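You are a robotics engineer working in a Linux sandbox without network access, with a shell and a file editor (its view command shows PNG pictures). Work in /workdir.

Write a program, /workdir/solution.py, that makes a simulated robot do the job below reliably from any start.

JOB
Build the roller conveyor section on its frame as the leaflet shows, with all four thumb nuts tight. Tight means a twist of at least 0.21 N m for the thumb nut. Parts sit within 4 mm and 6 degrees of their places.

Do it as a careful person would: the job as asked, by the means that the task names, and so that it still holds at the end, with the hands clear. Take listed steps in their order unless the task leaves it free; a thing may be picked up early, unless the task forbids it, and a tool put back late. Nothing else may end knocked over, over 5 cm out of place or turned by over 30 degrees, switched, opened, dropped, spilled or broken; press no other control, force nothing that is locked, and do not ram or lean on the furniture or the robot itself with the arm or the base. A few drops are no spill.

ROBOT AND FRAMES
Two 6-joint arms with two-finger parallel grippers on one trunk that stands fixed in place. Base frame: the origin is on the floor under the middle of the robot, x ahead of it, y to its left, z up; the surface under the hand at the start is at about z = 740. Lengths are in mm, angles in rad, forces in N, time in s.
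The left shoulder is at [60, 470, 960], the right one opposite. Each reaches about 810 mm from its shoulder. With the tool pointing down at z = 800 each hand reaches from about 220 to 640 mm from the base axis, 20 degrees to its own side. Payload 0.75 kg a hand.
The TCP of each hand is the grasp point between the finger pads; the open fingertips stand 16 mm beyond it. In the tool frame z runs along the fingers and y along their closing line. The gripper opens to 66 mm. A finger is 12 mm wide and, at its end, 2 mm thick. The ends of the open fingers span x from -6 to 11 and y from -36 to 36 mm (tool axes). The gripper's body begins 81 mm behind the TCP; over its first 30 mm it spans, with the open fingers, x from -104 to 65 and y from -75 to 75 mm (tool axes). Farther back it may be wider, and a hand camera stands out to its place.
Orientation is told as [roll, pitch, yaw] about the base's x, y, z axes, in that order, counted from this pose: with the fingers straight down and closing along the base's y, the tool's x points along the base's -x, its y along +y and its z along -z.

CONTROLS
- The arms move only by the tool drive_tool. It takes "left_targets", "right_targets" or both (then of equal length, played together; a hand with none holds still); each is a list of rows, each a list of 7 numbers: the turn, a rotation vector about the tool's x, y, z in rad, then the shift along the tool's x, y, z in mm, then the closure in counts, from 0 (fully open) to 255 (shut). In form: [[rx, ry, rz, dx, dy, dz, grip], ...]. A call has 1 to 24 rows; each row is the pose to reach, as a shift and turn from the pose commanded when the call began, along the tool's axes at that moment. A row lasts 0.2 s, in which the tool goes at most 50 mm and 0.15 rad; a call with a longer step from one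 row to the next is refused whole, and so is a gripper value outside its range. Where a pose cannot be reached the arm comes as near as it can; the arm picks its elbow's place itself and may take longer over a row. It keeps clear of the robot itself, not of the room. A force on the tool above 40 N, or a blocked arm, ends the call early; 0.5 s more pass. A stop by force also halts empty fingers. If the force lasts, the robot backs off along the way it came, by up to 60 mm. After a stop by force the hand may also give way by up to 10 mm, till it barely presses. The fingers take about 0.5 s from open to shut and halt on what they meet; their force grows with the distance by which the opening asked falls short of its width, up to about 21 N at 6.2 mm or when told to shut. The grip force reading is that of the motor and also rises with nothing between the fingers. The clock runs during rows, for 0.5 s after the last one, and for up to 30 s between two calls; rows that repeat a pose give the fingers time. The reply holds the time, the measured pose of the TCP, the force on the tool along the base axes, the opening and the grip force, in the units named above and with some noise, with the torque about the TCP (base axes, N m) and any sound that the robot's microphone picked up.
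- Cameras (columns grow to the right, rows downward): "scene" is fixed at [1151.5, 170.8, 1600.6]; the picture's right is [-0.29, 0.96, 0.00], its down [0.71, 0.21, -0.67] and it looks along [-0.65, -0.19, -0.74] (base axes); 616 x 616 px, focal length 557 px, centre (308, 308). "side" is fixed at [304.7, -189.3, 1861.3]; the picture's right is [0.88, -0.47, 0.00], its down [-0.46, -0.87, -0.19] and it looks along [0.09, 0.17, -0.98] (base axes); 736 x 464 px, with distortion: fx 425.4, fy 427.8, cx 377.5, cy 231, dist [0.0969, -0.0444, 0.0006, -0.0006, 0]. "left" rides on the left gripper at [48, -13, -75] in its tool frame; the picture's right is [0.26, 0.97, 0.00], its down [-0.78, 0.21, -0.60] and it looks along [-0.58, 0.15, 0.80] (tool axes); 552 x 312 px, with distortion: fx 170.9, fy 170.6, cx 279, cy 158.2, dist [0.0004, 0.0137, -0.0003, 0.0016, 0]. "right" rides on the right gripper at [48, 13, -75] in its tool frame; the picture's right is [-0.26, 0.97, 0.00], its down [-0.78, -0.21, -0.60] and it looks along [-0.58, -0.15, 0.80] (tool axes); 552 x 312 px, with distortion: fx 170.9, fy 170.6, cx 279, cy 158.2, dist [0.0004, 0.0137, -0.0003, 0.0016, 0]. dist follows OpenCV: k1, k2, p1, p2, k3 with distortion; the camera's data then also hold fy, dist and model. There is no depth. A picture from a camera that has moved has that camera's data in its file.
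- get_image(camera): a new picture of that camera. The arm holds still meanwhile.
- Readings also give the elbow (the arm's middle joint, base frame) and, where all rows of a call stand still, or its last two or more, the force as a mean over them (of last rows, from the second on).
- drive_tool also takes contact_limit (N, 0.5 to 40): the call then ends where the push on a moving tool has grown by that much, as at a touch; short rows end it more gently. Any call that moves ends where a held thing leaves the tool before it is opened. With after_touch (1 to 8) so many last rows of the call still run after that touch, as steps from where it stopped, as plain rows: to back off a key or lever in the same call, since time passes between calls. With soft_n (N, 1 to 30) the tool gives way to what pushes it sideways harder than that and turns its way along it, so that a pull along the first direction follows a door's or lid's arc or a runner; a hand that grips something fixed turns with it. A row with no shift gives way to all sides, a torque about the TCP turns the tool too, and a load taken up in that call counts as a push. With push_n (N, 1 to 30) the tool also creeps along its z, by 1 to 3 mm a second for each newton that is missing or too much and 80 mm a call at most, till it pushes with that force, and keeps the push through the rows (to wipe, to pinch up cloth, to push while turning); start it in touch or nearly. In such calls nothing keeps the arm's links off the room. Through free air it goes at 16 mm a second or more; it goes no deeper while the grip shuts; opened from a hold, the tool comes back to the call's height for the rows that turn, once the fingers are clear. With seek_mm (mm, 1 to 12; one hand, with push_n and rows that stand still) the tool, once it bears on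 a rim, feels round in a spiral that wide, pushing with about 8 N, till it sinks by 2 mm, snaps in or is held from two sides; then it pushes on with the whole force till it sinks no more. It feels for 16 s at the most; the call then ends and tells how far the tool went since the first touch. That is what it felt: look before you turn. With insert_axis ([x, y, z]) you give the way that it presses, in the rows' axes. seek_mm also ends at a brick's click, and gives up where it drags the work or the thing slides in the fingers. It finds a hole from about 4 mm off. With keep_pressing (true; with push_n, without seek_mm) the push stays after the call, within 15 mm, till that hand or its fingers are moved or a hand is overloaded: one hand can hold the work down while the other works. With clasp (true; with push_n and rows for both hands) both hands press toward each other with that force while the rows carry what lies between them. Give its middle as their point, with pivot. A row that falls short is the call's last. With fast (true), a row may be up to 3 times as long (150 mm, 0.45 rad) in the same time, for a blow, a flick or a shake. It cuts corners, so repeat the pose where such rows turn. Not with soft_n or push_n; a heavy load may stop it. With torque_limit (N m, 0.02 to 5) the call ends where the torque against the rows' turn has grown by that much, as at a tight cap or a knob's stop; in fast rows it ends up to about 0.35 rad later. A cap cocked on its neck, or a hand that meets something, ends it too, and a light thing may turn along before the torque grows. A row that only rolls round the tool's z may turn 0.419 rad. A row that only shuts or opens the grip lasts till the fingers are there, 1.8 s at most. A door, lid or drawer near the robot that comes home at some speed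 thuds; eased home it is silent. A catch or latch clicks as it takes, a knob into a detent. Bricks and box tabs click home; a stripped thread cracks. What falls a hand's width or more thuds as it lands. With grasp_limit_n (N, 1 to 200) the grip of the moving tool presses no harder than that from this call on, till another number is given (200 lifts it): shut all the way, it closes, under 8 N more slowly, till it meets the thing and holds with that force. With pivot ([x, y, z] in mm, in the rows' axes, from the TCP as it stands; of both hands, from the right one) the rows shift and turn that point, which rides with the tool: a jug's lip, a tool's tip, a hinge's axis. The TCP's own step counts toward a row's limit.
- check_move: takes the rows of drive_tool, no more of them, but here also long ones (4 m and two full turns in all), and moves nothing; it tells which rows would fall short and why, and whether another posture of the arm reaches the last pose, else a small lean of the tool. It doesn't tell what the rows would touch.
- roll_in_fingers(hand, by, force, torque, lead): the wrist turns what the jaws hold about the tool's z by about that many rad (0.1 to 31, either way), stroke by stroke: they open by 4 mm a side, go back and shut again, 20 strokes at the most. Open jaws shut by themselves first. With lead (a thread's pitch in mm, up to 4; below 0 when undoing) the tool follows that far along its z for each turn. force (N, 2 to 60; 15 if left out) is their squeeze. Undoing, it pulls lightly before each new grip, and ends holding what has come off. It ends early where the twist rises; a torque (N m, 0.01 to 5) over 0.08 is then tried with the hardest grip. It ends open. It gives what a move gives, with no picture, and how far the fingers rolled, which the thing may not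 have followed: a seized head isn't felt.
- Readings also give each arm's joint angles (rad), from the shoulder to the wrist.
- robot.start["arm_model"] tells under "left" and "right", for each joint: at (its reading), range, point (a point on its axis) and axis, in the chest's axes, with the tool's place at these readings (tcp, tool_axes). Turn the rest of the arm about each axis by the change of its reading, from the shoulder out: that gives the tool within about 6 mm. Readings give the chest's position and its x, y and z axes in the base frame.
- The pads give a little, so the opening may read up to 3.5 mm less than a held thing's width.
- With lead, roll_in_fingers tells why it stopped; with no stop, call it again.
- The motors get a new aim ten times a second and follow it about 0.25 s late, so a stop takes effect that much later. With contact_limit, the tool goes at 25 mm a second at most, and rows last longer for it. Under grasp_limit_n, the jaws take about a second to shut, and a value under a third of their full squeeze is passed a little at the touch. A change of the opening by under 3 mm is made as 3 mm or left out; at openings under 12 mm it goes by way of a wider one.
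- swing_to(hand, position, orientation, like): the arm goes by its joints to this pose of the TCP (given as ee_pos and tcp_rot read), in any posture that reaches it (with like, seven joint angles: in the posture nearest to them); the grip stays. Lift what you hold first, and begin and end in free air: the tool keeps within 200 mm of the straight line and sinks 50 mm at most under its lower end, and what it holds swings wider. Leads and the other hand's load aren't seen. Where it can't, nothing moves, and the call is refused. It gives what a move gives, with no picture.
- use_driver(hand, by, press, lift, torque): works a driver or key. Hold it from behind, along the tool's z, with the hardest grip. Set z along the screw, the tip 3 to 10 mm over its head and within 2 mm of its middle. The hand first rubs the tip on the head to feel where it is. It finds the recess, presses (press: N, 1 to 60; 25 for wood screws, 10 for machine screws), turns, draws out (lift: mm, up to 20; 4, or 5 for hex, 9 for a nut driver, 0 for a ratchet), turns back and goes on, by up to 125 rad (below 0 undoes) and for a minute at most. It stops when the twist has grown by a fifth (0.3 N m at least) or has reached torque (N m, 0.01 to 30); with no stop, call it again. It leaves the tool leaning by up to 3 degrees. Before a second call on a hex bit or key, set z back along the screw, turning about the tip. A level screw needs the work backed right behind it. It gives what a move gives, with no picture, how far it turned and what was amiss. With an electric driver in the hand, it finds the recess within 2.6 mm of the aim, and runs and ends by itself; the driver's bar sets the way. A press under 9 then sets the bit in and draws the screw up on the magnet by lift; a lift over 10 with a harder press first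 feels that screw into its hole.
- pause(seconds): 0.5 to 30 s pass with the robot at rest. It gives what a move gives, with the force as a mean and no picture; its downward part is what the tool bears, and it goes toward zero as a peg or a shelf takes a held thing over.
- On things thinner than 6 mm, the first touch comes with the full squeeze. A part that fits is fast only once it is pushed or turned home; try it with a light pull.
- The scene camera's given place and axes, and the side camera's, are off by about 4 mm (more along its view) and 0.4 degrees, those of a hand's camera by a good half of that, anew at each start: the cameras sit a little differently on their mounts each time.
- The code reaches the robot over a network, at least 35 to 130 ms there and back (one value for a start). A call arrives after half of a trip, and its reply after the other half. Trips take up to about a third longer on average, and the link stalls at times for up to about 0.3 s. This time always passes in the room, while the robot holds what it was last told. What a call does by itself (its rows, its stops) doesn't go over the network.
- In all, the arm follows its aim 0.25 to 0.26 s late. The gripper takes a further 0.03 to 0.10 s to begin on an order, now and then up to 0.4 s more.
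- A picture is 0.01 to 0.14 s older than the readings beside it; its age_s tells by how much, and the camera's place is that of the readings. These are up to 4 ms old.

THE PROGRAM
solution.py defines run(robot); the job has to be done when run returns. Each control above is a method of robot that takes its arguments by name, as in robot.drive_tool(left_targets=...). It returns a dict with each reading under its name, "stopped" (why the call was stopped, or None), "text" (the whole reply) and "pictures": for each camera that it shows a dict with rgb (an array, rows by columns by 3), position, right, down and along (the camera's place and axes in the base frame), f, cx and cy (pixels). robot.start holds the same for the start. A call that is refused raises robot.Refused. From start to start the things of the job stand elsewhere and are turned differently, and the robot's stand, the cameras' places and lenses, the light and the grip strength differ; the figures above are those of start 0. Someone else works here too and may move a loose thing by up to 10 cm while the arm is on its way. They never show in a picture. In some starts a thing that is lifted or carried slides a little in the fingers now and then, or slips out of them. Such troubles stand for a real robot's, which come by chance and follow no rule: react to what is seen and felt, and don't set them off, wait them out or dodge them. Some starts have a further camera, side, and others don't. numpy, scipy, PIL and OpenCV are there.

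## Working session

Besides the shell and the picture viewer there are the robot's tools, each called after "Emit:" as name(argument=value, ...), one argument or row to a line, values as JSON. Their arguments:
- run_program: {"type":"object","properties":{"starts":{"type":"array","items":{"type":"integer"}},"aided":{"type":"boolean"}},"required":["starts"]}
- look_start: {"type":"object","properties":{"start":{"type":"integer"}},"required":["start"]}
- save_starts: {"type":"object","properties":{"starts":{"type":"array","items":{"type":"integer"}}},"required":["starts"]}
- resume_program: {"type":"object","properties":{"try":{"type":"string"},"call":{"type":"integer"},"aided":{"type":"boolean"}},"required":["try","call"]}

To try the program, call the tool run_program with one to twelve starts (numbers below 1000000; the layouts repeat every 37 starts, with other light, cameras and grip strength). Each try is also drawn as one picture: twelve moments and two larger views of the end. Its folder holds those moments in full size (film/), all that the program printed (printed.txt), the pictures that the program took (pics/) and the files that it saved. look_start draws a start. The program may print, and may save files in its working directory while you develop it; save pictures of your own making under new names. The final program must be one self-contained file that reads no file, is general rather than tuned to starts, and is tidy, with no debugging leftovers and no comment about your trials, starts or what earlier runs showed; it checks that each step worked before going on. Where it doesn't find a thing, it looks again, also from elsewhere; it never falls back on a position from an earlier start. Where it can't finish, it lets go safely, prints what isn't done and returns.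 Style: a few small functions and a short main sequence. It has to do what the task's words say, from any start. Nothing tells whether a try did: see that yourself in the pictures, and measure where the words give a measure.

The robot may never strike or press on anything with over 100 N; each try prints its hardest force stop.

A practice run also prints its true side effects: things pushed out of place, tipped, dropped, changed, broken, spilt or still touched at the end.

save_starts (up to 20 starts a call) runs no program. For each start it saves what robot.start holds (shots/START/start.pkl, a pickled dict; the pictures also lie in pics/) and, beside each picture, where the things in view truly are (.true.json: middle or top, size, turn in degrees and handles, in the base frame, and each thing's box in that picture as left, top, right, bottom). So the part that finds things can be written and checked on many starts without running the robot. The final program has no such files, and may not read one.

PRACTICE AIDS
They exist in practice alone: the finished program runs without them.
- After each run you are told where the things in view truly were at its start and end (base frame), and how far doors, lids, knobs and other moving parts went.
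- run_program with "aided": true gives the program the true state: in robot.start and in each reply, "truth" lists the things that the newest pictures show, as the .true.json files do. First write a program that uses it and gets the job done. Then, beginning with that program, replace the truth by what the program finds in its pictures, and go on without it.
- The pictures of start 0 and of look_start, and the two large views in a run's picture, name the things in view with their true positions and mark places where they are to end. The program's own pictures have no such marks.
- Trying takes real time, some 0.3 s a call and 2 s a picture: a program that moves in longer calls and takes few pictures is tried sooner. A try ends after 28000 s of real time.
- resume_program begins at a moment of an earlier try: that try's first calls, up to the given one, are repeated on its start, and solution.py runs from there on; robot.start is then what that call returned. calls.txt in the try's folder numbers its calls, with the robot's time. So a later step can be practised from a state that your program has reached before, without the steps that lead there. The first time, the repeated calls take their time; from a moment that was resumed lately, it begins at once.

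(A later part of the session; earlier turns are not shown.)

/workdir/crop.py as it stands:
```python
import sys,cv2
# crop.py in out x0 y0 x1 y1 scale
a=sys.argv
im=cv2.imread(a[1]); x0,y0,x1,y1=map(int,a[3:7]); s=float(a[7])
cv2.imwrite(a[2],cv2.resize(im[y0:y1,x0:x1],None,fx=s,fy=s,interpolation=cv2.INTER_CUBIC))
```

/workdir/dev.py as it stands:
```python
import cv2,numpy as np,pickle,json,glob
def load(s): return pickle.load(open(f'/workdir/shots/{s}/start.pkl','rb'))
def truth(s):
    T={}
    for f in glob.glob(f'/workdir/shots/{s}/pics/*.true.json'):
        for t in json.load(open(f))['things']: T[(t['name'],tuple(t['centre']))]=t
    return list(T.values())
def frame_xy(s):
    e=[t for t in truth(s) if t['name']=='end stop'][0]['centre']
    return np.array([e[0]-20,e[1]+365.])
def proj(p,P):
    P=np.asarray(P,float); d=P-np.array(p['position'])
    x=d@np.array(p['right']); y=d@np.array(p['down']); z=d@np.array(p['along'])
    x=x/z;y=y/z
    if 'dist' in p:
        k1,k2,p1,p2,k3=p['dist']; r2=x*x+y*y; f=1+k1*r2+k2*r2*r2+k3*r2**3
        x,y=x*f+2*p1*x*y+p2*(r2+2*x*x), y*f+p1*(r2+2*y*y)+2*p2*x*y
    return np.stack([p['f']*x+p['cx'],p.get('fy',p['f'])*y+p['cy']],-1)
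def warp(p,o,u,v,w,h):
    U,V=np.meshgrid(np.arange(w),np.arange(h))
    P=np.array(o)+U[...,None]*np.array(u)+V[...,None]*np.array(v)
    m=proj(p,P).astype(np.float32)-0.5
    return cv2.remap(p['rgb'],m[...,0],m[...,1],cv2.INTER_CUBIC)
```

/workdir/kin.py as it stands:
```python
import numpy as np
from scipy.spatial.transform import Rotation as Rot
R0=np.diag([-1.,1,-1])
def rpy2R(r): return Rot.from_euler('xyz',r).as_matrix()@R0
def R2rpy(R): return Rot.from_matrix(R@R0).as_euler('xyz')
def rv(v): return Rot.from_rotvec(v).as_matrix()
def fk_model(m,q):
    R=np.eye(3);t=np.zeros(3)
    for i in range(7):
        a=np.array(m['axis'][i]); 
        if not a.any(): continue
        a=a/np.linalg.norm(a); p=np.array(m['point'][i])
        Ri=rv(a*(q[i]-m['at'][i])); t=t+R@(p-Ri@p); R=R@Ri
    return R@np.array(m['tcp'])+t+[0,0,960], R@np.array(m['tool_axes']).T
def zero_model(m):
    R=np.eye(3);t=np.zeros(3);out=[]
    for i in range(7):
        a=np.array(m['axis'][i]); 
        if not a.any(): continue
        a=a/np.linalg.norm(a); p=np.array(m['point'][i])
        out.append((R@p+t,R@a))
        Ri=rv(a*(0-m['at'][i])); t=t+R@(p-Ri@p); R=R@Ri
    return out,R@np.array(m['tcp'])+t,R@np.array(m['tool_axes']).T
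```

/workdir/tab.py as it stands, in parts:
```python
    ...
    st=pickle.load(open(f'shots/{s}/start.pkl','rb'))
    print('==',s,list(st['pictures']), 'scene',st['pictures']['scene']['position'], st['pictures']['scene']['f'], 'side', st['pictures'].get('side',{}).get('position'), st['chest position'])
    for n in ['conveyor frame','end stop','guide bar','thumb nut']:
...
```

View /workdir/v/a.png

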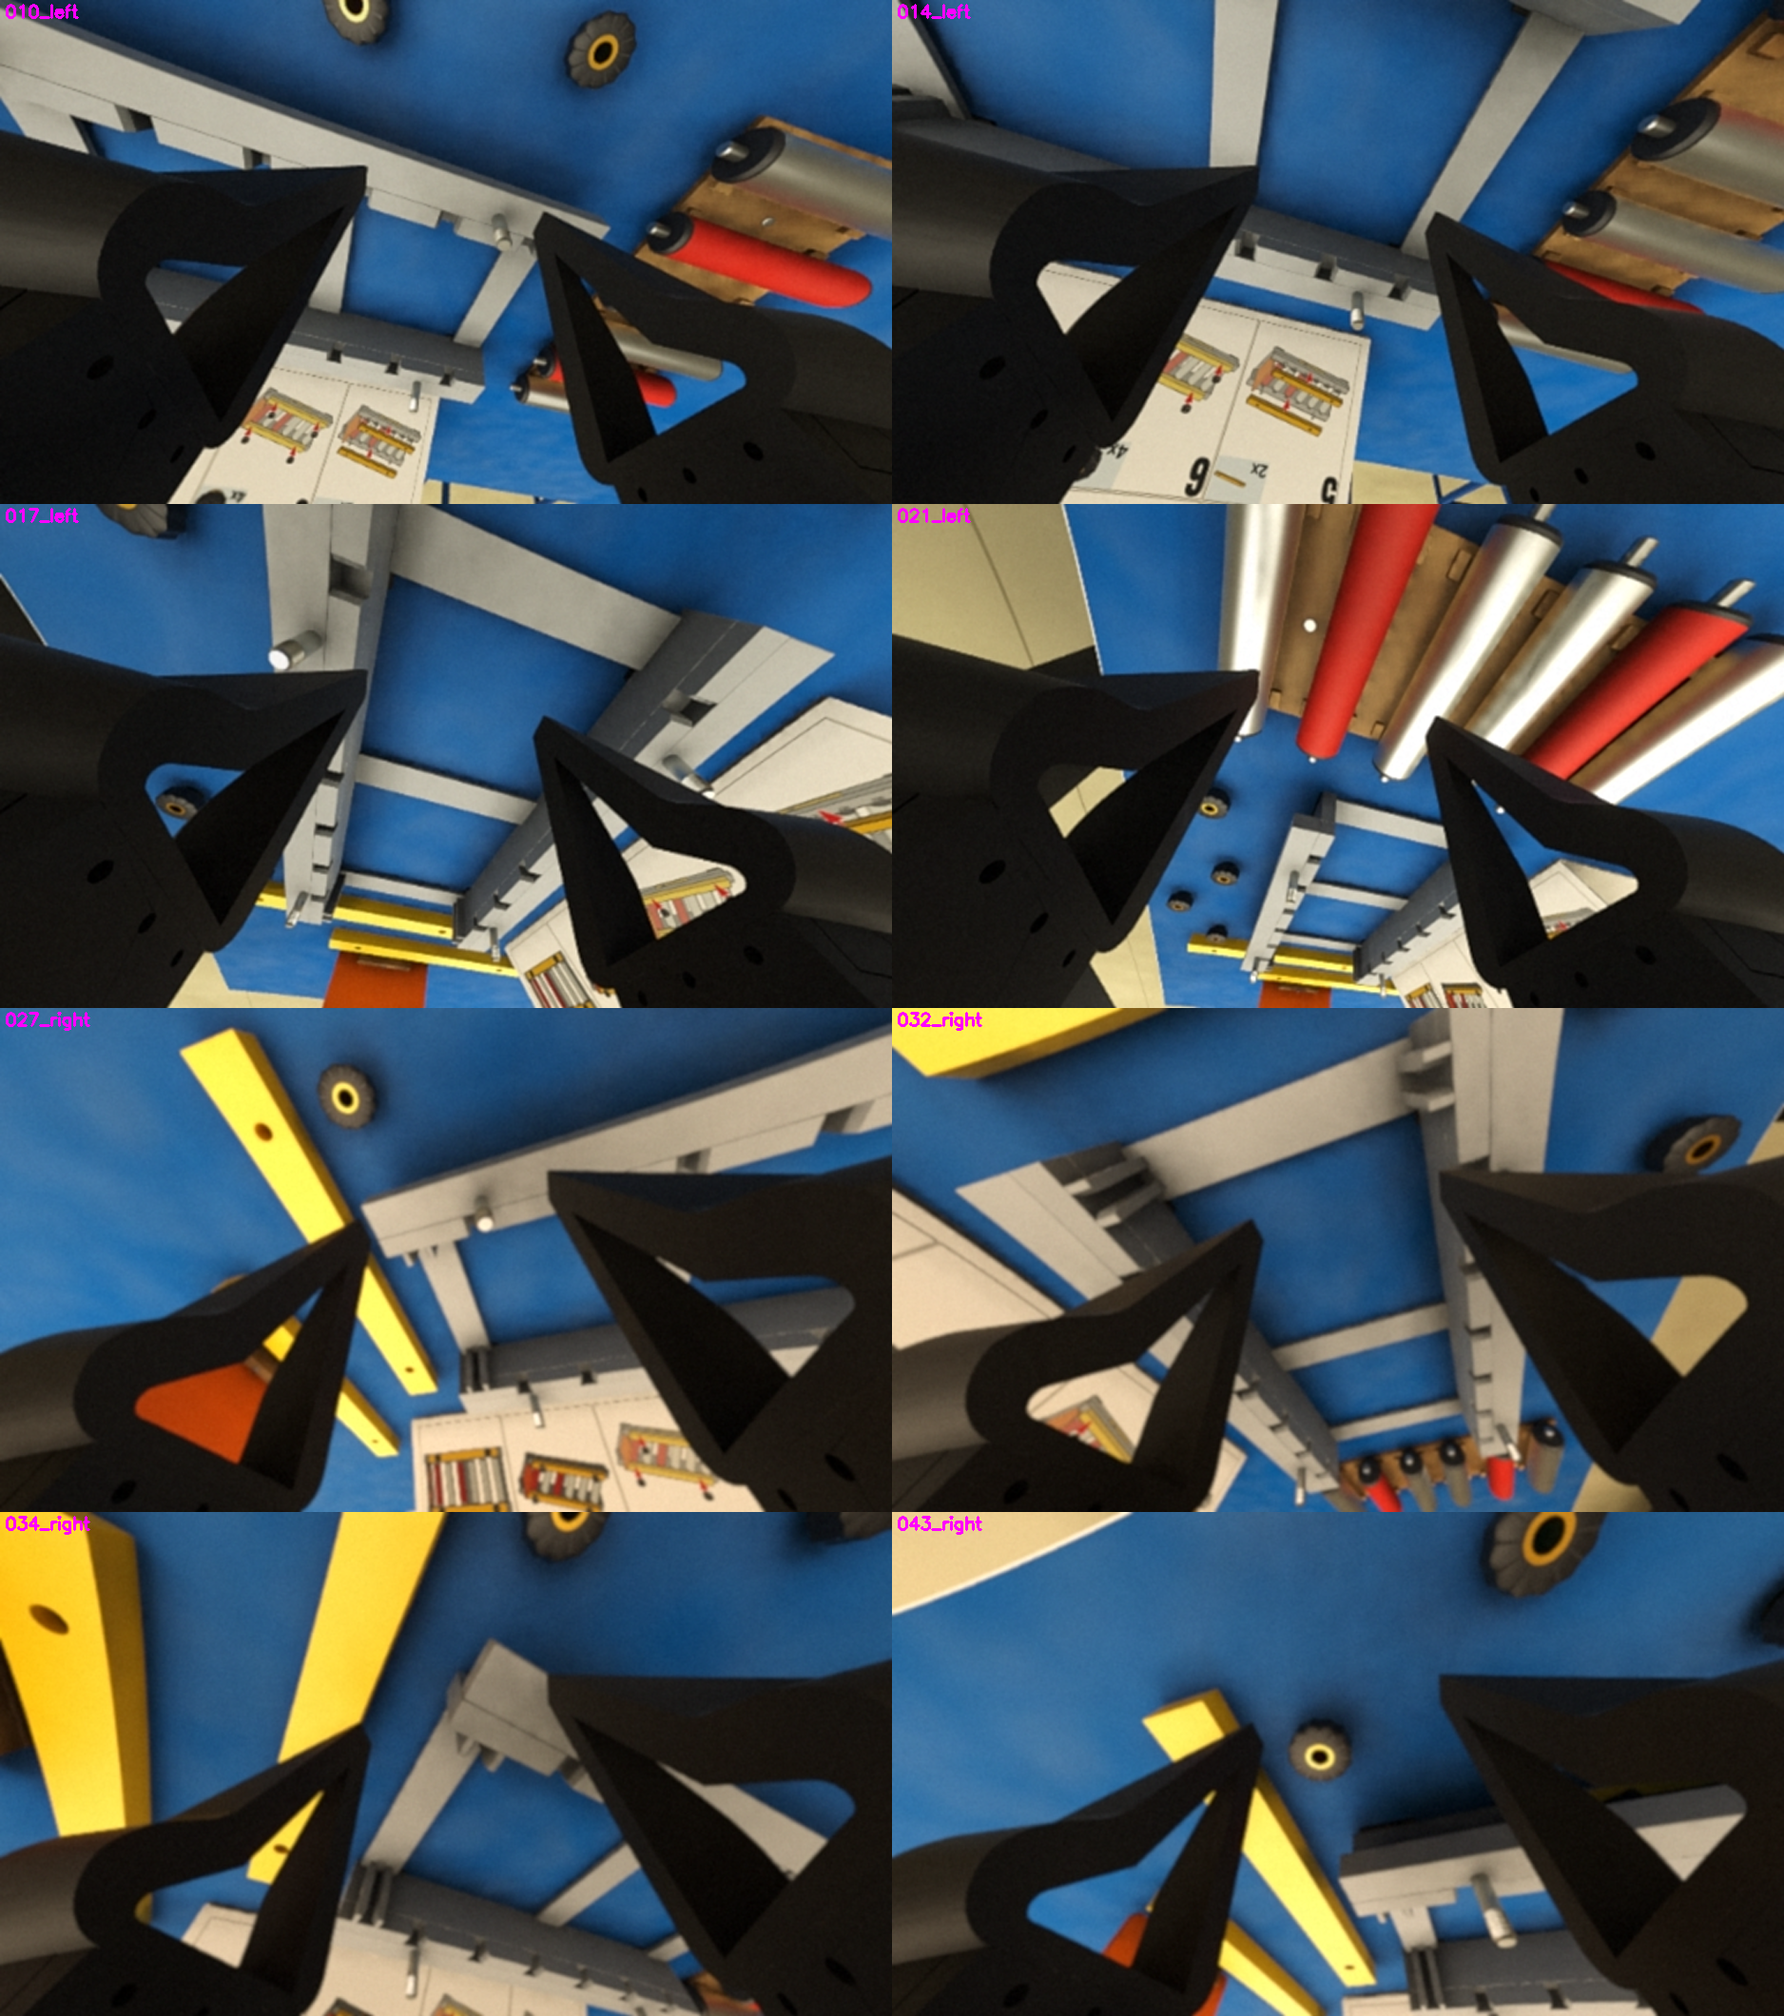

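```bash
cd /workdir; python3 - <<'E'
from dev import *
ims=[]
for s,c in [(3,'scene'),(4,'scene')]:
    st=load(s); fx,fy=frame_xy(s); p=st['pictures'][c]
    k=4
    im=warp(p,[fx+125,fy+200,786],[0,-1/k,0],[-1/k,0,0],400*k,250*k)[:,:,::-1].copy()
    for y in range(-180,181,20):
        cv2.line(im,(int((200-y)*k),0),(int((200-y)*k),12),(0,0,255)); cv2.putText(im,str(y),(int((200-y)*k)-10,26),0,0.45,(0,0,255))
    for x in range(-120,121,20):
        cv2.line(im,(0,int((125-x)*k)),(12,int((125-x)*k)),(0,0,255)); cv2.putText(im,str(x),(14,int((125-x)*k)+4),0,0.45,(0,0,255))
    ims.append(im)
cv2.imwrite('v/a.png',np.vstack(ims))
E
cd runs/004_start3/pics; python3 ../../../crop.py 032_right.png /workdir/v/b.png 30 0 430 160 4
```

```text
(no output)
```

View /workdir/v/a.png

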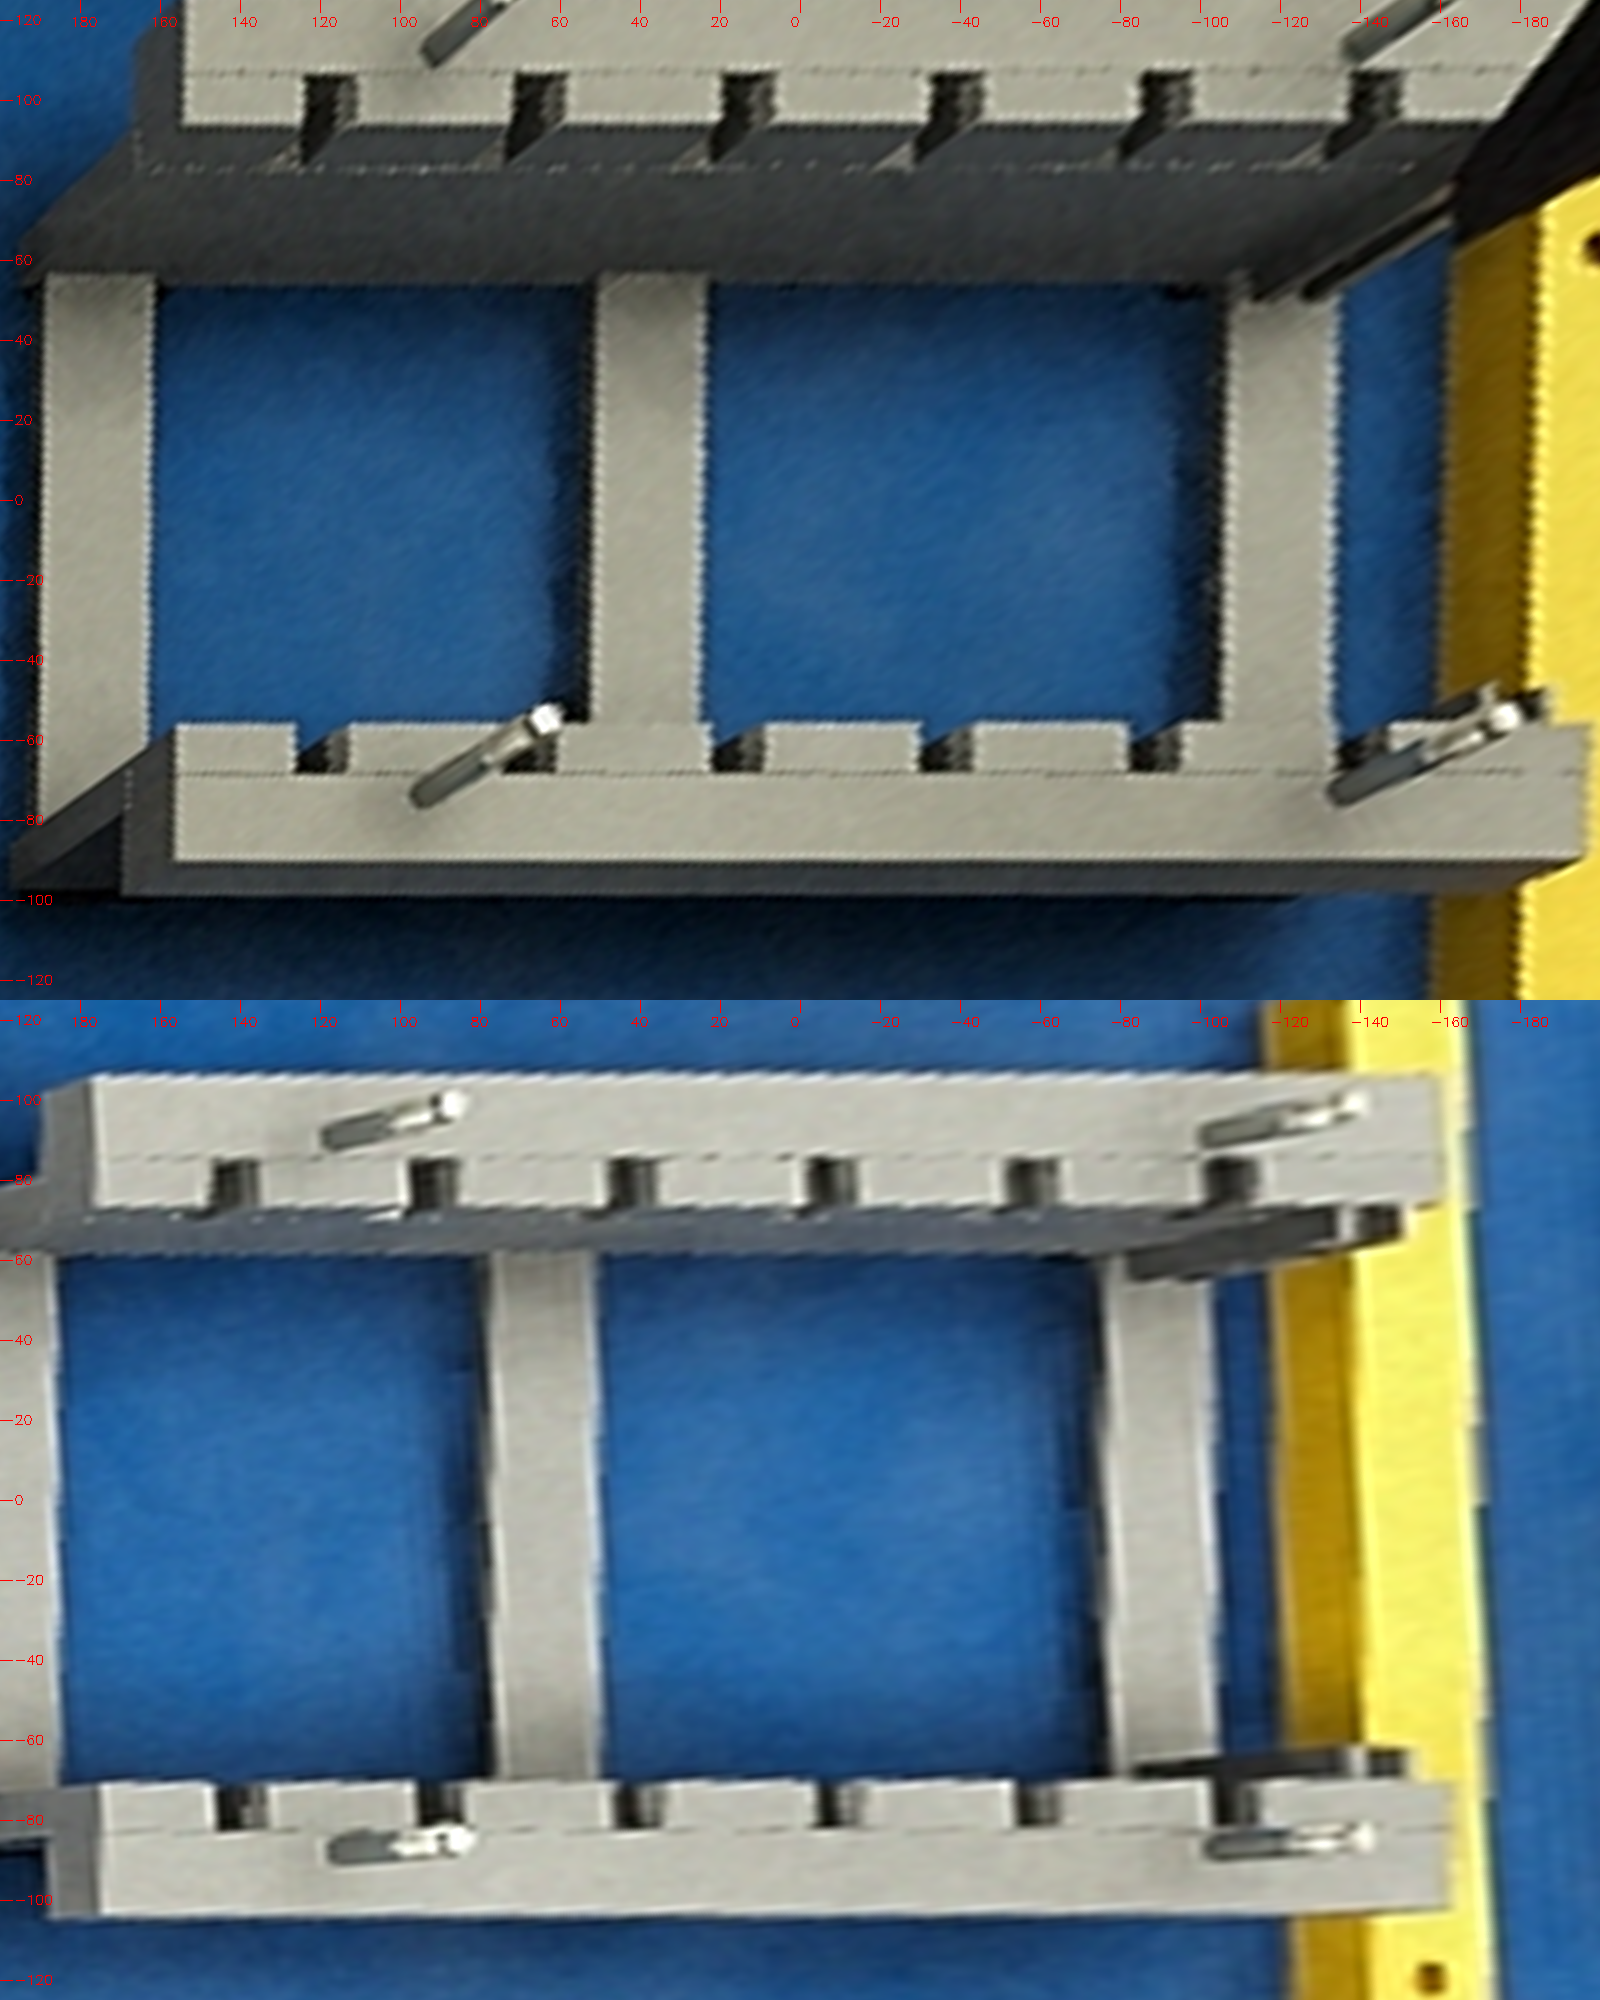

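View /workdir/v/b.png

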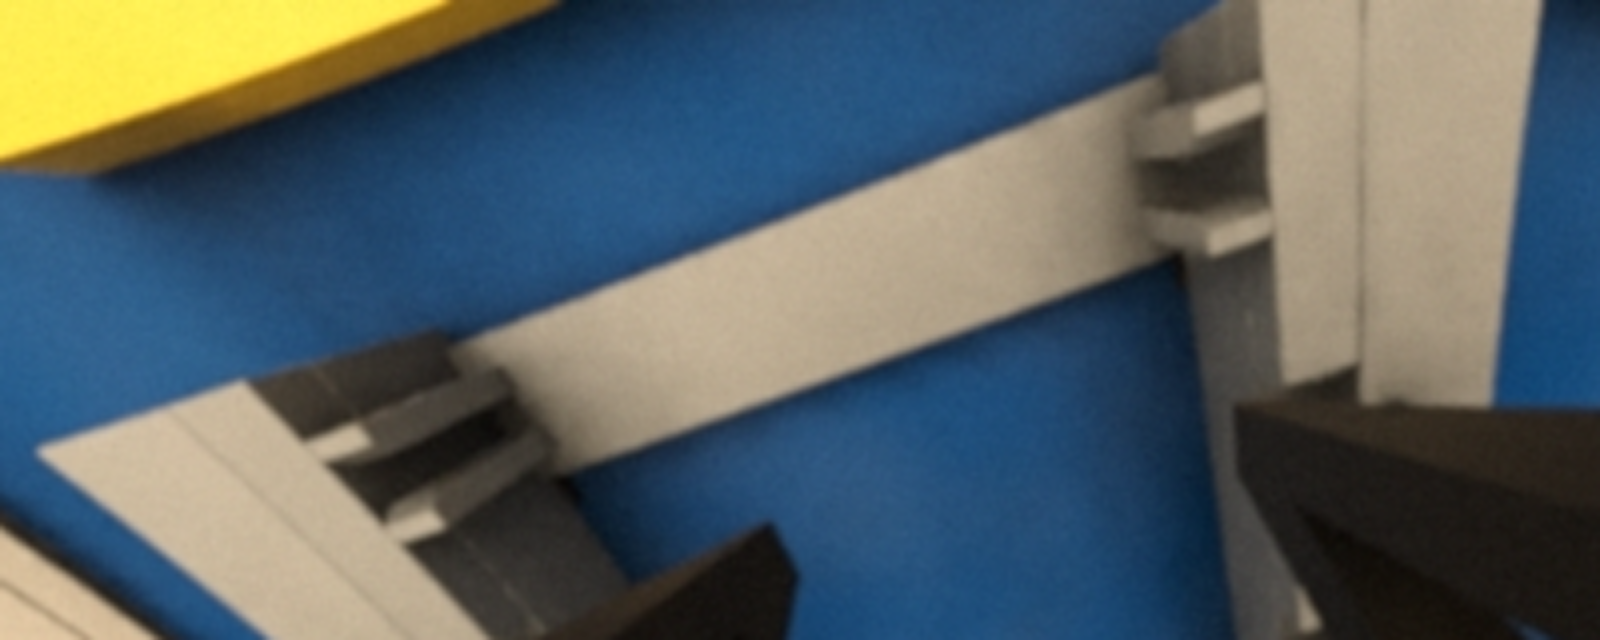

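```bash
cd /workdir; cat > explore.py <<'E'
import sys,os,pickle,time
import numpy as np
from kin import *
np.set_printoptions(precision=2,suppress=True,linewidth=150)
class X:
    def __init__(s,robot): s.robot=robot; s.log=[('start',{},robot.start)]; s.r=robot.start; s.quiet=False
    def __call__(s,n,**k):
        try: r=getattr(s.robot,n)(**k)
        except s.robot.Refused as e:
            print(n,'REFUSED',e); return None
        s.log.append((n,k,r))
        if 'clock' in r:
            s.r=r; h=k.get('hand') or ('left' if 'left_targets' in k else 'right' if 'right_targets' in k else getattr(s,'h','left')); s.h=h
            if not s.quiet: print(n,r['clock'],h,r[h+'_ee_pos'],r[h+'_tcp_rot'],'F',r[h+'_wrist_force'],'w',r[h+'_gripper_width'],r[h+'_gripper_force'],r['stopped'] or '',{a:b for a,b in r.items() if not a.startswith(('left','right','chest')) and a not in('text','truth','pictures','clock','stopped')} or '')
        return r
    def shift(s,h,d,grip,n=None,**k):
        R=rpy2R(s.r[h+'_tcp_rot']); v=R.T@np.array(d,float); n=n or max(1,int(np.ceil(np.linalg.norm(v)/15)))
        return s('drive_tool',**{h+'_targets':[[0,0,0,*(v*(i+1)/n),grip] for i in range(n)]},**k)
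    def save(s): pickle.dump(s.log,open('log.pkl','wb'))
E
cat > solution.py <<'E'
import sys
sys.path.insert(0,'/workdir')
from explore import *
def run(robot):
    c=X(robot)
    c('swing_to',hand='right',position=[330,-330,1000],orientation=[0,0,0])
    c('swing_to',hand='left',position=[412,60,860],orientation=[0,0,-1.57])
    c('get_image',camera='left')
    c.shift('left',[0,0,-70],0,contact_limit=8)
    c('get_image',camera='left')
    c('get_image',camera='scene')
    c.shift('left',[0,0,0],255,n=3)
    c('get_image',camera='left')
    for i in range(5):
        c.shift('left',[0,-15,0],255,n=3)
    c('get_image',camera='left')
    c('get_image',camera='scene')
    c.shift('left',[0,0,0],0,n=3)
    c.shift('left',[0,0,100],0)
    c.save()
E
```

```text
(no output)
```

Emit:
run_program(
  starts=[3],
)

```text
start 3: the program ran to its end; ended at 18 s after 17 calls; force stops 0; side effects: none; picture: runs/005_start3/film.png
truly, at the start (base frame, mm): steel roller middle [343.0, 345.0, 761.0], turned 0.0 degrees; steel roller middle [451.0, 345.0, 761.0], turned 180.0 degrees; steel roller middle [499.0, 345.0, 761.0], turned 0.0 degrees; brake roller middle [395.0, 345.0, 761.0], turned 0.0 degrees; steel roller middle [603.0, 345.0, 761.0], turned 0.0 degrees; brake roller middle [551.0, 345.0, 761.0], turned 0.0 degrees; end stop middle [520.0, -315.0, 789.0], turned -90.0 degrees; guide bar middle [459.0, -168.0, 748.0], turned -1.0 degrees; guide bar middle [584.0, -268.0, 748.0], turned 0.0 degrees; thumb nut middle [349.0, -114.0, 748.0], turned -140.0 degrees; thumb nut middle [327.0, 179.0, 748.0], turned -138.0 degrees; thumb nut middle [347.0, 64.0, 748.0], turned 86.0 degrees; thumb nut middle [298.0, -25.0, 748.0], turned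 -43.0 degrees; conveyor frame middle [500.0, 50.0, 777.0], turned -90.0 degrees
truly, at the end (base frame, mm): steel roller middle [343.0, 345.0, 761.0], turned 0.0 degrees; steel roller middle [451.0, 345.0, 761.0], turned 180.0 degrees; steel roller middle [499.0, 345.0, 761.0], turned 0.0 degrees; brake roller middle [395.0, 345.0, 761.0], turned 0.0 degrees; steel roller middle [603.0, 345.0, 761.0], turned 0.0 degrees; brake roller middle [551.0, 345.0, 761.0], turned 0.0 degrees; end stop middle [520.0, -315.0, 789.0], turned -90.0 degrees; guide bar middle [461.0, -184.0, 748.0], turned 2.0 degrees; guide bar middle [584.0, -268.0, 748.0], turned 0.0 degrees; thumb nut middle [349.0, -114.0, 748.0], turned -140.0 degrees; thumb nut middle [327.0, 179.0, 748.0], turned -138.0 degrees; thumb nut middle [347.0, 64.0, 748.0], turned 86.0 degrees; thumb nut middle [298.0, -25.0, 748.0], turned -43.0 degrees; conveyor frame middle [508.0, 11.0, 777.0], turned -83.0 degrees; conveyor leaflet middle [776.0, -3.0, 873.0], turned -90.0 degrees
swing_to 1.5 right [329.9, -328.0, 992.0] [-0.014, 0.028, 0.0] F [8.3, 4.8, 1.7] w 66.0 0.1  
swing_to 3.4 left [409.3, 65.2, 852.6] [-0.016, 0.021, -1.56] F [-9.2, 12.9, 0.9] w 66.0 0.0  
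drive_tool 6.9 left [412.5, 61.1, 786.4] [-0.005, 0.009, -1.567] F [2.3, -2.3, 3.5] w 66.0 0.0  
drive_tool 8.7 left [413.5, 61.3, 785.8] [-0.002, 0.009, -1.571] F [0.6, 1.9, 5.9] w 33.6 24.9  
drive_tool 10.0 left [414.8, 57.1, 785.0] [-0.01, 0.033, -1.58] F [-15.8, 25.2, 10.3] w 33.4 24.9  
drive_tool 11.3 left [417.9, 44.0, 783.7] [-0.009, 0.037, -1.573] F [-13.1, 23.7, 5.3] w 33.0 24.9  
drive_tool 12.6 left [420.7, 30.0, 782.7] [-0.007, 0.038, -1.546] F [-14.8, 25.7, 6.1] w 33.0 25.3  
drive_tool 13.8 left [422.8, 17.1, 782.1] [-0.005, 0.04, -1.527] F [-15.8, 30.5, 5.4] w 33.0 24.9  
drive_tool 15.0 left [424.9, 2.3, 781.8] [-0.002, 0.04, -1.52] F [-12.5, 28.0, 6.4] w 33.2 25.5  
drive_tool 16.6 left [410.6, -10.4, 781.9] [-0.01, 0.028, -1.566] F [-8.4, 13.9, 1.4] w 66.0 0.0  
drive_tool 18.4 left [409.1, -7.4, 831.7] [-0.026, 0.04, -1.569] F [7.3, -8.4, -4.1] w 66.0 0.1
```

```bash
cd /workdir; ls . runs; cat > solution.py <<'E'
import sys
sys.path.insert(0,'/workdir')
from explore import *
def run(robot):
    c=X(robot)
    c('swing_to',hand='right',position=[330,-330,1000],orientation=[0,0,0])
    c('swing_to',hand='left',position=[412,50,860],orientation=[0,0,-1.57])
    c.shift('left',[0,0,-70],0,contact_limit=8)
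    c.shift('left',[0,0,0],255,n=3)
    c('get_image',camera='left')
    for i in range(6):
        c.shift('left',[-15,0,0],255,n=3)
    c('get_image',camera='left')
    c('get_image',camera='scene')
    for i in range(3):
        c.shift('left',[0,0,8],255,n=3)
    c('get_image',camera='scene')
    c.shift('left',[0,0,-24],255,n=6)
    c.shift('left',[0,0,0],0,n=3)
    c.shift('left',[0,0,100],0)
    c.save()
E
```

```text
.:
__pycache__
crop.py
dev.py
explore.py
kin.py
mont.py
pics
runs
shots
solution.py
start0
tab.py
v

runs:
002_start1
004_start3
005_start3
```

Emit:
run_program(
  starts=[3],
)

```text
start 3: the program ran to its end; ended at 25 s after 20 calls; force stops 0; side effects: none; picture: runs/006_start3/film.png
truly, at the start (base frame, mm): steel roller middle [343.0, 345.0, 761.0], turned 0.0 degrees; steel roller middle [451.0, 345.0, 761.0], turned 180.0 degrees; steel roller middle [499.0, 345.0, 761.0], turned 0.0 degrees; brake roller middle [395.0, 345.0, 761.0], turned 0.0 degrees; steel roller middle [603.0, 345.0, 761.0], turned 0.0 degrees; brake roller middle [551.0, 345.0, 761.0], turned 0.0 degrees; end stop middle [520.0, -315.0, 789.0], turned -90.0 degrees; guide bar middle [459.0, -168.0, 748.0], turned -1.0 degrees; guide bar middle [584.0, -268.0, 748.0], turned 0.0 degrees; thumb nut middle [349.0, -114.0, 748.0], turned -140.0 degrees; thumb nut middle [327.0, 179.0, 748.0], turned -138.0 degrees; thumb nut middle [347.0, 64.0, 748.0], turned 86.0 degrees; thumb nut middle [298.0, -25.0, 748.0], turned -43.0 degrees; conveyor frame middle [500.0, 50.0, 777.0], turned -90.0 degrees
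truly, at the end (base frame, mm): steel roller middle [343.0, 345.0, 761.0], turned 0.0 degrees; steel roller middle [451.0, 345.0, 761.0], turned 180.0 degrees; steel roller middle [499.0, 345.0, 761.0], turned 0.0 degrees; brake roller middle [395.0, 345.0, 761.0], turned 0.0 degrees; steel roller middle [603.0, 345.0, 761.0], turned 0.0 degrees; brake roller middle [551.0, 345.0, 761.0], turned 0.0 degrees; end stop middle [520.0, -315.0, 789.0], turned -90.0 degrees; guide bar middle [459.0, -168.0, 748.0], turned -1.0 degrees; guide bar middle [584.0, -268.0, 748.0], turned 0.0 degrees; thumb nut middle [324.0, -117.0, 748.0], turned -122.0 degrees; thumb nut middle [304.0, 178.0, 748.0], turned -131.0 degrees; thumb nut middle [312.0, 63.0, 748.0], turned 78.0 degrees; thumb nut middle [298.0, -25.0, 748.0], turned -43.0 degrees; conveyor frame middle [411.0, 62.0, 777.0], turned -86.0 degrees
swing_to 1.6 right [329.9, -328.1, 991.9] [-0.014, 0.028, -0.002] F [8.2, 4.8, 1.7] w 66.0 0.1  
swing_to 3.4 left [409.7, 55.4, 852.3] [-0.016, 0.023, -1.562] F [-9.6, 13.6, 0.7] w 66.0 0.0  
drive_tool 6.8 left [413.0, 51.0, 786.6] [-0.007, 0.011, -1.563] F [1.6, -1.4, 3.3] w 66.0 0.0  
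drive_tool 8.2 left [413.7, 51.7, 784.5] [-0.003, 0.009, -1.572] F [-0.4, 1.5, 4.1] w 33.6 24.7  
drive_tool 9.5 left [410.5, 53.4, 784.4] [0.016, 0.003, -1.583] F [22.2, -17.5, 2.1] w 33.5 25.6  
drive_tool 10.7 left [400.9, 56.8, 784.4] [0.021, 0.009, -1.585] F [23.2, -14.5, 2.6] w 33.5 24.8  
drive_tool 11.9 left [388.9, 59.1, 784.3] [0.025, 0.013, -1.578] F [22.5, -11.8, 3.2] w 33.4 25.0  
drive_tool 13.1 left [375.7, 59.4, 784.0] [0.025, 0.016, -1.569] F [21.7, -8.1, 1.2] w 33.4 24.7  
drive_tool 14.3 left [360.6, 60.2, 784.3] [0.025, 0.017, -1.573] F [21.4, -10.4, 0.6] w 33.1 24.5  
drive_tool 15.6 left [345.3, 59.7, 784.2] [0.021, 0.019, -1.564] F [20.7, -10.9, -2.4] w 33.0 23.8  
drive_tool 17.0 left [338.4, 59.1, 784.4] [0.01, 0.026, -1.564] F [17.1, -9.0, -3.1] w 32.9 23.8  
drive_tool 18.2 left [331.0, 59.2, 784.4] [-0.006, 0.04, -1.569] F [11.3, -7.6, -10.8] w 33.0 23.7  
drive_tool 19.4 left [327.0, 60.8, 785.1] [-0.016, 0.052, -1.574] F [11.0, -8.2, -13.7] w 33.0 23.8  
drive_tool 21.3 left [326.3, 58.5, 784.9] [-0.01, 0.04, -1.566] F [2.8, 2.3, 12.8] w 33.0 23.9  
drive_tool 22.7 left [323.5, 50.6, 784.0] [-0.007, 0.012, -1.565] F [3.3, -4.4, 2.3] w 66.0 0.1  
drive_tool 24.7 left [320.3, 55.0, 866.0] [-0.028, 0.044, -1.567] F [0.1, 1.3, -5.9] w 66.0 0.1
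```

```bash
cd /workdir; cat >> kin.py <<'E'
def Ry(a): c,s=np.cos(a),np.sin(a); return np.array([[c,0,s],[0,1,0],[-s,0,c]])
def Rz(a): c,s=np.cos(a),np.sin(a); return np.array([[c,-s,0],[s,c,0],[0,0,1]])
SG={'left':-1,'right':1}
LIM=np.array([[-3.054,3.054],[-1.815,1.2217],[0.035,3.107],[-3.054,3.054],[-1.8326,2.199],[-3.054,3.054]])
def T_(R,p): T=np.eye(4); T[:3,:3]=R; T[:3,3]=p; return T
def fk(h,q):
    s=SG[h]; S=np.array([60,-470*s,960.])
    R=Rz(s*q[0])@Ry(q[1]); p=S+R@[59.55,0,300]; R=R@Ry(q[2]); p=p+R@[0,0,300]
    R=R@Rz(s*q[3])@Ry(q[4])@Rz(s*q[5]); return T_(R,p+R[:,2]*199.7)
def ik(h,T):
    s=SG[h]; S=np.array([60,-470*s,960.]); w=T[:3,3]-199.7*T[:3,2]-S
    a=np.arctan2(w[1],w[0]); r=np.hypot(w[0],w[1]); d=np.linalg.norm(w); L=np.hypot(59.55,300); b=np.arctan2(59.55,300)
    c=(d*d-L*L-300**2)/(2*L*300)
    if abs(c)>1: return None
    e=np.arccos(c); q2=np.arctan2(r,w[2])-np.arctan2(300*np.sin(e),L+300*np.cos(e))-b; q3=e+b
    M=(Rz(a)@Ry(q2+q3)).T@T[:3,:3]
    q=np.array([s*a,q2,q3,s*np.arctan2(M[1,2],M[0,2]),np.arccos(M[2,2]),s*np.arctan2(M[2,1],-M[2,0])])
    return q if (q>=LIM[:,0]).all() and (q<=LIM[:,1]).all() else None
def q6(r,h): return np.delete(np.array(r[h+'_joint angles']),2)
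def pose(r,h): return T_(rpy2R(r[h+'_tcp_rot']),r[h+'_ee_pos'])
E
cat > solution.py <<'E'
import sys
sys.path.insert(0,'/workdir')
from explore import *
def run(robot):
    c=X(robot); c.quiet=True
    tr=robot.start['truth']
    e=[t for t in tr if t['name']=='end stop'][0]['centre']; F=np.array([e[0]-20,e[1]+365,786.])
    rng=np.random.default_rng(int(abs(robot.start['pictures']['scene']['position'][0])*10))
    c('swing_to',hand='right',position=[300,-480,1020],orientation=[0,0,0])
    c('swing_to',hand='left',position=[300,480,1020],orientation=[0,0,0])
    c('get_image',camera='scene')
    for h in ['left','right']:
        n=0
        while n<26:
            p=F+[rng.uniform(-220,10),-SG[h]*rng.uniform(-60,260),rng.uniform(85,170)]
            if p[0]<290 or (h=='right' and p[1]<F[1]-200 and p[2]<900): continue
            yaw=np.arctan2(F[1]-p[1],F[0]-p[0]+20)+rng.uniform(-.7,.7)
            tilt=rng.normal(0,0.15,2)*(rng.random()<0.5)
            R=rv([*tilt,0])@rpy2R([0,0,yaw])
            q=ik(h,T_(R,p))
            if q is None or q[1]>1.2: continue
            n+=1
            if c('swing_to',hand=h,position=list(p),orientation=list(R2rpy(R)),like=list(np.insert(q,2,0))):
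                c('pause',seconds=0.5); c('get_image',camera=h)
        c('swing_to',hand=h,position=[300,-SG[h]*480,1020],orientation=[0,0,0])
    c.save()
E
python3 - <<'E'
from dev import *; from kin import *
st=load(3)
for h in SG:
    q=q6(st,h); print(fk(h,q)[:3,3],st[h+'_ee_pos'],R2rpy(fk(h,q)[:3,:3]),st[h+'_tcp_rot'],ik(h,pose(st,h))-q)
E
```

```text
[ 356.01018643  219.66032135 1030.38956953] [356.1, 219.6, 1029.8] [ 0.00799327  0.00948956 -0.00196207] [0.009, 0.009, -0.002] [ 0.00052497  0.00069     0.00107332 -0.00108128 -0.00148863  0.00055862]
[340.76823189 -95.87251088 972.44191677] [341.0, -95.7, 972.7] [-0.00990895  0.00746705  0.001963  ] [-0.009, 0.007, 0.002] [-2.47707753e-04  1.48771572e-04 -1.11138207e-03  1.72086917e-04
 -4.43173920e-05 -3.01097107e-04]
```

Emit:
run_program(
  starts=[3,6,10,7],
  aided=true,
)

```text
start 3: the program ran to its end; ended at 152 s after 161 calls; force stops 0; side effects: none; picture: runs/007_start3/film.png
truly, at the start (base frame, mm): steel roller middle [343.0, 345.0, 761.0], turned 0.0 degrees; steel roller middle [451.0, 345.0, 761.0], turned 180.0 degrees; steel roller middle [499.0, 345.0, 761.0], turned 0.0 degrees; brake roller middle [395.0, 345.0, 761.0], turned 0.0 degrees; steel roller middle [603.0, 345.0, 761.0], turned 0.0 degrees; brake roller middle [551.0, 345.0, 761.0], turned 0.0 degrees; end stop middle [520.0, -315.0, 789.0], turned -90.0 degrees; guide bar middle [459.0, -168.0, 748.0], turned -1.0 degrees; guide bar middle [584.0, -268.0, 748.0], turned 0.0 degrees; thumb nut middle [349.0, -114.0, 748.0], turned -140.0 degrees; thumb nut middle [327.0, 179.0, 748.0], turned -138.0 degrees; thumb nut middle [347.0, 64.0, 748.0], turned 86.0 degrees; thumb nut middle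 [298.0, -25.0, 748.0], turned -43.0 degrees; conveyor frame middle [500.0, 50.0, 777.0], turned -90.0 degrees
truly, at the end (base frame, mm): steel roller middle [343.0, 345.0, 761.0], turned 0.0 degrees; steel roller middle [451.0, 345.0, 761.0], turned 180.0 degrees; steel roller middle [499.0, 345.0, 761.0], turned 0.0 degrees; brake roller middle [395.0, 345.0, 761.0], turned 0.0 degrees; steel roller middle [603.0, 345.0, 761.0], turned 0.0 degrees; brake roller middle [551.0, 345.0, 761.0], turned 0.0 degrees; end stop middle [520.0, -315.0, 789.0], turned -90.0 degrees; guide bar middle [459.0, -168.0, 748.0], turned -1.0 degrees; guide bar middle [584.0, -268.0, 748.0], turned 0.0 degrees; thumb nut middle [349.0, -114.0, 748.0], turned -140.0 degrees; thumb nut middle [327.0, 179.0, 748.0], turned -138.0 degrees; thumb nut middle [347.0, 64.0, 748.0], turned 86.0 degrees; thumb nut middle [298.0, -25.0, 748.0], turned -43.0 degrees

start 6: the program ran to its end; ended at 148 s after 161 calls; force stops 0; side effects: none; picture: runs/007_start6/film.png
truly, at the start (base frame, mm): steel roller middle [343.0, 295.0, 761.0], turned 0.0 degrees; steel roller middle [451.0, 295.0, 761.0], turned 180.0 degrees; steel roller middle [499.0, 295.0, 761.0], turned 0.0 degrees; brake roller middle [395.0, 295.0, 761.0], turned 0.0 degrees; steel roller middle [603.0, 295.0, 761.0], turned 0.0 degrees; brake roller middle [551.0, 295.0, 761.0], turned 0.0 degrees; end stop middle [520.0, -365.0, 789.0], turned -90.0 degrees; guide bar middle [460.0, -220.0, 748.0], turned -4.0 degrees; guide bar middle [440.0, -310.0, 748.0], turned 1.0 degrees; thumb nut middle [340.0, -98.0, 748.0], turned 71.0 degrees; thumb nut middle [283.0, 26.0, 748.0],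 turned -17.0 degrees; thumb nut middle [326.0, -153.0, 748.0], turned 73.0 degrees; thumb nut middle [348.0, -38.0, 748.0], turned -17.0 degrees; conveyor frame middle [500.0, 0.0, 777.0], turned -90.0 degrees
truly, at the end (base frame, mm): steel roller middle [343.0, 295.0, 761.0], turned 0.0 degrees; steel roller middle [451.0, 295.0, 761.0], turned 180.0 degrees; steel roller middle [499.0, 295.0, 761.0], turned 0.0 degrees; brake roller middle [395.0, 295.0, 761.0], turned 0.0 degrees; steel roller middle [603.0, 295.0, 761.0], turned 0.0 degrees; brake roller middle [551.0, 295.0, 761.0], turned 0.0 degrees; end stop middle [520.0, -365.0, 789.0], turned -90.0 degrees; guide bar middle [460.0, -220.0, 748.0], turned -4.0 degrees; guide bar middle [440.0, -310.0, 748.0], turned 1.0 degrees; thumb nut middle [340.0, -98.0, 748.0], turned 71.0 degrees; thumb nut middle [283.0, 26.0, 748.0], turned -17.0 degrees; thumb nut middle [326.0, -153.0, 748.0], turned 73.0 degrees; thumb nut middle [348.0, -38.0, 748.0], turned -17.0 degrees

start 10: the program ran to its end; ended at 151 s after 161 calls; force stops 0; side effects: none; picture: runs/007_start10/film.png
truly, at the start (base frame, mm): steel roller middle [293.0, 395.0, 761.0], turned 0.0 degrees; steel roller middle [401.0, 395.0, 761.0], turned 180.0 degrees; steel roller middle [449.0, 395.0, 761.0], turned 0.0 degrees; brake roller middle [345.0, 395.0, 761.0], turned 0.0 degrees; steel roller middle [553.0, 395.0, 761.0], turned 0.0 degrees; brake roller middle [501.0, 395.0, 761.0], turned 0.0 degrees; end stop middle [470.0, -265.0, 789.0], turned -90.0 degrees; guide bar middle [483.0, -393.0, 748.0], turned -154.0 degrees; guide bar middle [429.0, -184.0, 748.0], turned -4.0 degrees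; thumb nut middle [594.0, 146.0, 748.0], turned -176.0 degrees; thumb nut middle [296.0, 49.0, 748.0], turned 87.0 degrees; thumb nut middle [301.0, 175.0, 748.0], turned 5.0 degrees; thumb nut middle [341.0, -121.0, 748.0], turned -74.0 degrees; conveyor frame middle [450.0, 100.0, 777.0], turned -90.0 degrees; conveyor leaflet middle [739.0, 124.0, 873.0], turned -86.0 degrees
truly, at the end (base frame, mm): steel roller middle [293.0, 395.0, 761.0], turned 0.0 degrees; steel roller middle [401.0, 395.0, 761.0], turned 180.0 degrees; steel roller middle [449.0, 395.0, 761.0], turned 0.0 degrees; brake roller middle [345.0, 395.0, 761.0], turned 0.0 degrees; steel roller middle [553.0, 395.0, 761.0], turned 0.0 degrees; brake roller middle [501.0, 395.0, 761.0], turned 0.0 degrees; end stop middle [470.0, -265.0, 789.0], turned -90.0 degrees; guide bar middle [483.0, -393.0, 748.0], turned -154.0 degrees; guide bar middle [429.0, -184.0, 748.0], turned -4.0 degrees; thumb nut middle [594.0, 146.0, 748.0], turned -176.0 degrees; thumb nut middle [296.0, 49.0, 748.0], turned 87.0 degrees; thumb nut middle [301.0, 175.0, 748.0], turned 5.0 degrees; thumb nut middle [341.0, -121.0, 748.0], turned -74.0 degrees

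start 7: the program ran to its end; ended at 158 s after 161 calls; force stops 0; side effects: none; picture: runs/007_start7/film.png
truly, at the start (base frame, mm): steel roller middle [393.0, 295.0, 761.0], turned 0.0 degrees; steel roller middle [501.0, 295.0, 761.0], turned 180.0 degrees; steel roller middle [549.0, 295.0, 761.0], turned 0.0 degrees; brake roller middle [445.0, 295.0, 761.0], turned 0.0 degrees; steel roller middle [653.0, 295.0, 761.0], turned 0.0 degrees; brake roller middle [601.0, 295.0, 761.0], turned 0.0 degrees; end stop middle [570.0, -365.0, 789.0], turned -90.0 degrees; guide bar middle [561.0, -213.0, 748.0], turned 2.0 degrees; guide bar middle [498.0, -303.0, 748.0], turned 2.0 degrees; thumb nut middle [403.0, -142.0, 748.0], turned 174.0 degrees; thumb nut middle [340.0, 151.0, 748.0], turned -41.0 degrees; thumb nut middle [405.0, 64.0, 748.0], turned 120.0 degrees; thumb nut middle [357.0, -23.0, 748.0], turned -174.0 degrees; conveyor frame middle [550.0, 0.0, 777.0], turned -90.0 degrees
truly, at the end (base frame, mm): steel roller middle [393.0, 295.0, 761.0], turned 0.0 degrees; steel roller middle [501.0, 295.0, 761.0], turned 180.0 degrees; steel roller middle [549.0, 295.0, 761.0], turned 0.0 degrees; brake roller middle [445.0, 295.0, 761.0], turned 0.0 degrees; steel roller middle [653.0, 295.0, 761.0], turned 0.0 degrees; brake roller middle [601.0, 295.0, 761.0], turned 0.0 degrees; end stop middle [570.0, -365.0, 789.0], turned -90.0 degrees; guide bar middle [561.0, -213.0, 748.0], turned 2.0 degrees; guide bar middle [498.0, -303.0, 748.0], turned 2.0 degrees; thumb nut middle [403.0, -142.0, 748.0], turned 174.0 degrees; thumb nut middle [340.0, 151.0, 748.0], turned -41.0 degrees; thumb nut middle [405.0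, 64.0, 748.0], turned 120.0 degrees; thumb nut middle [357.0, -23.0, 748.0], turned -174.0 degrees
```

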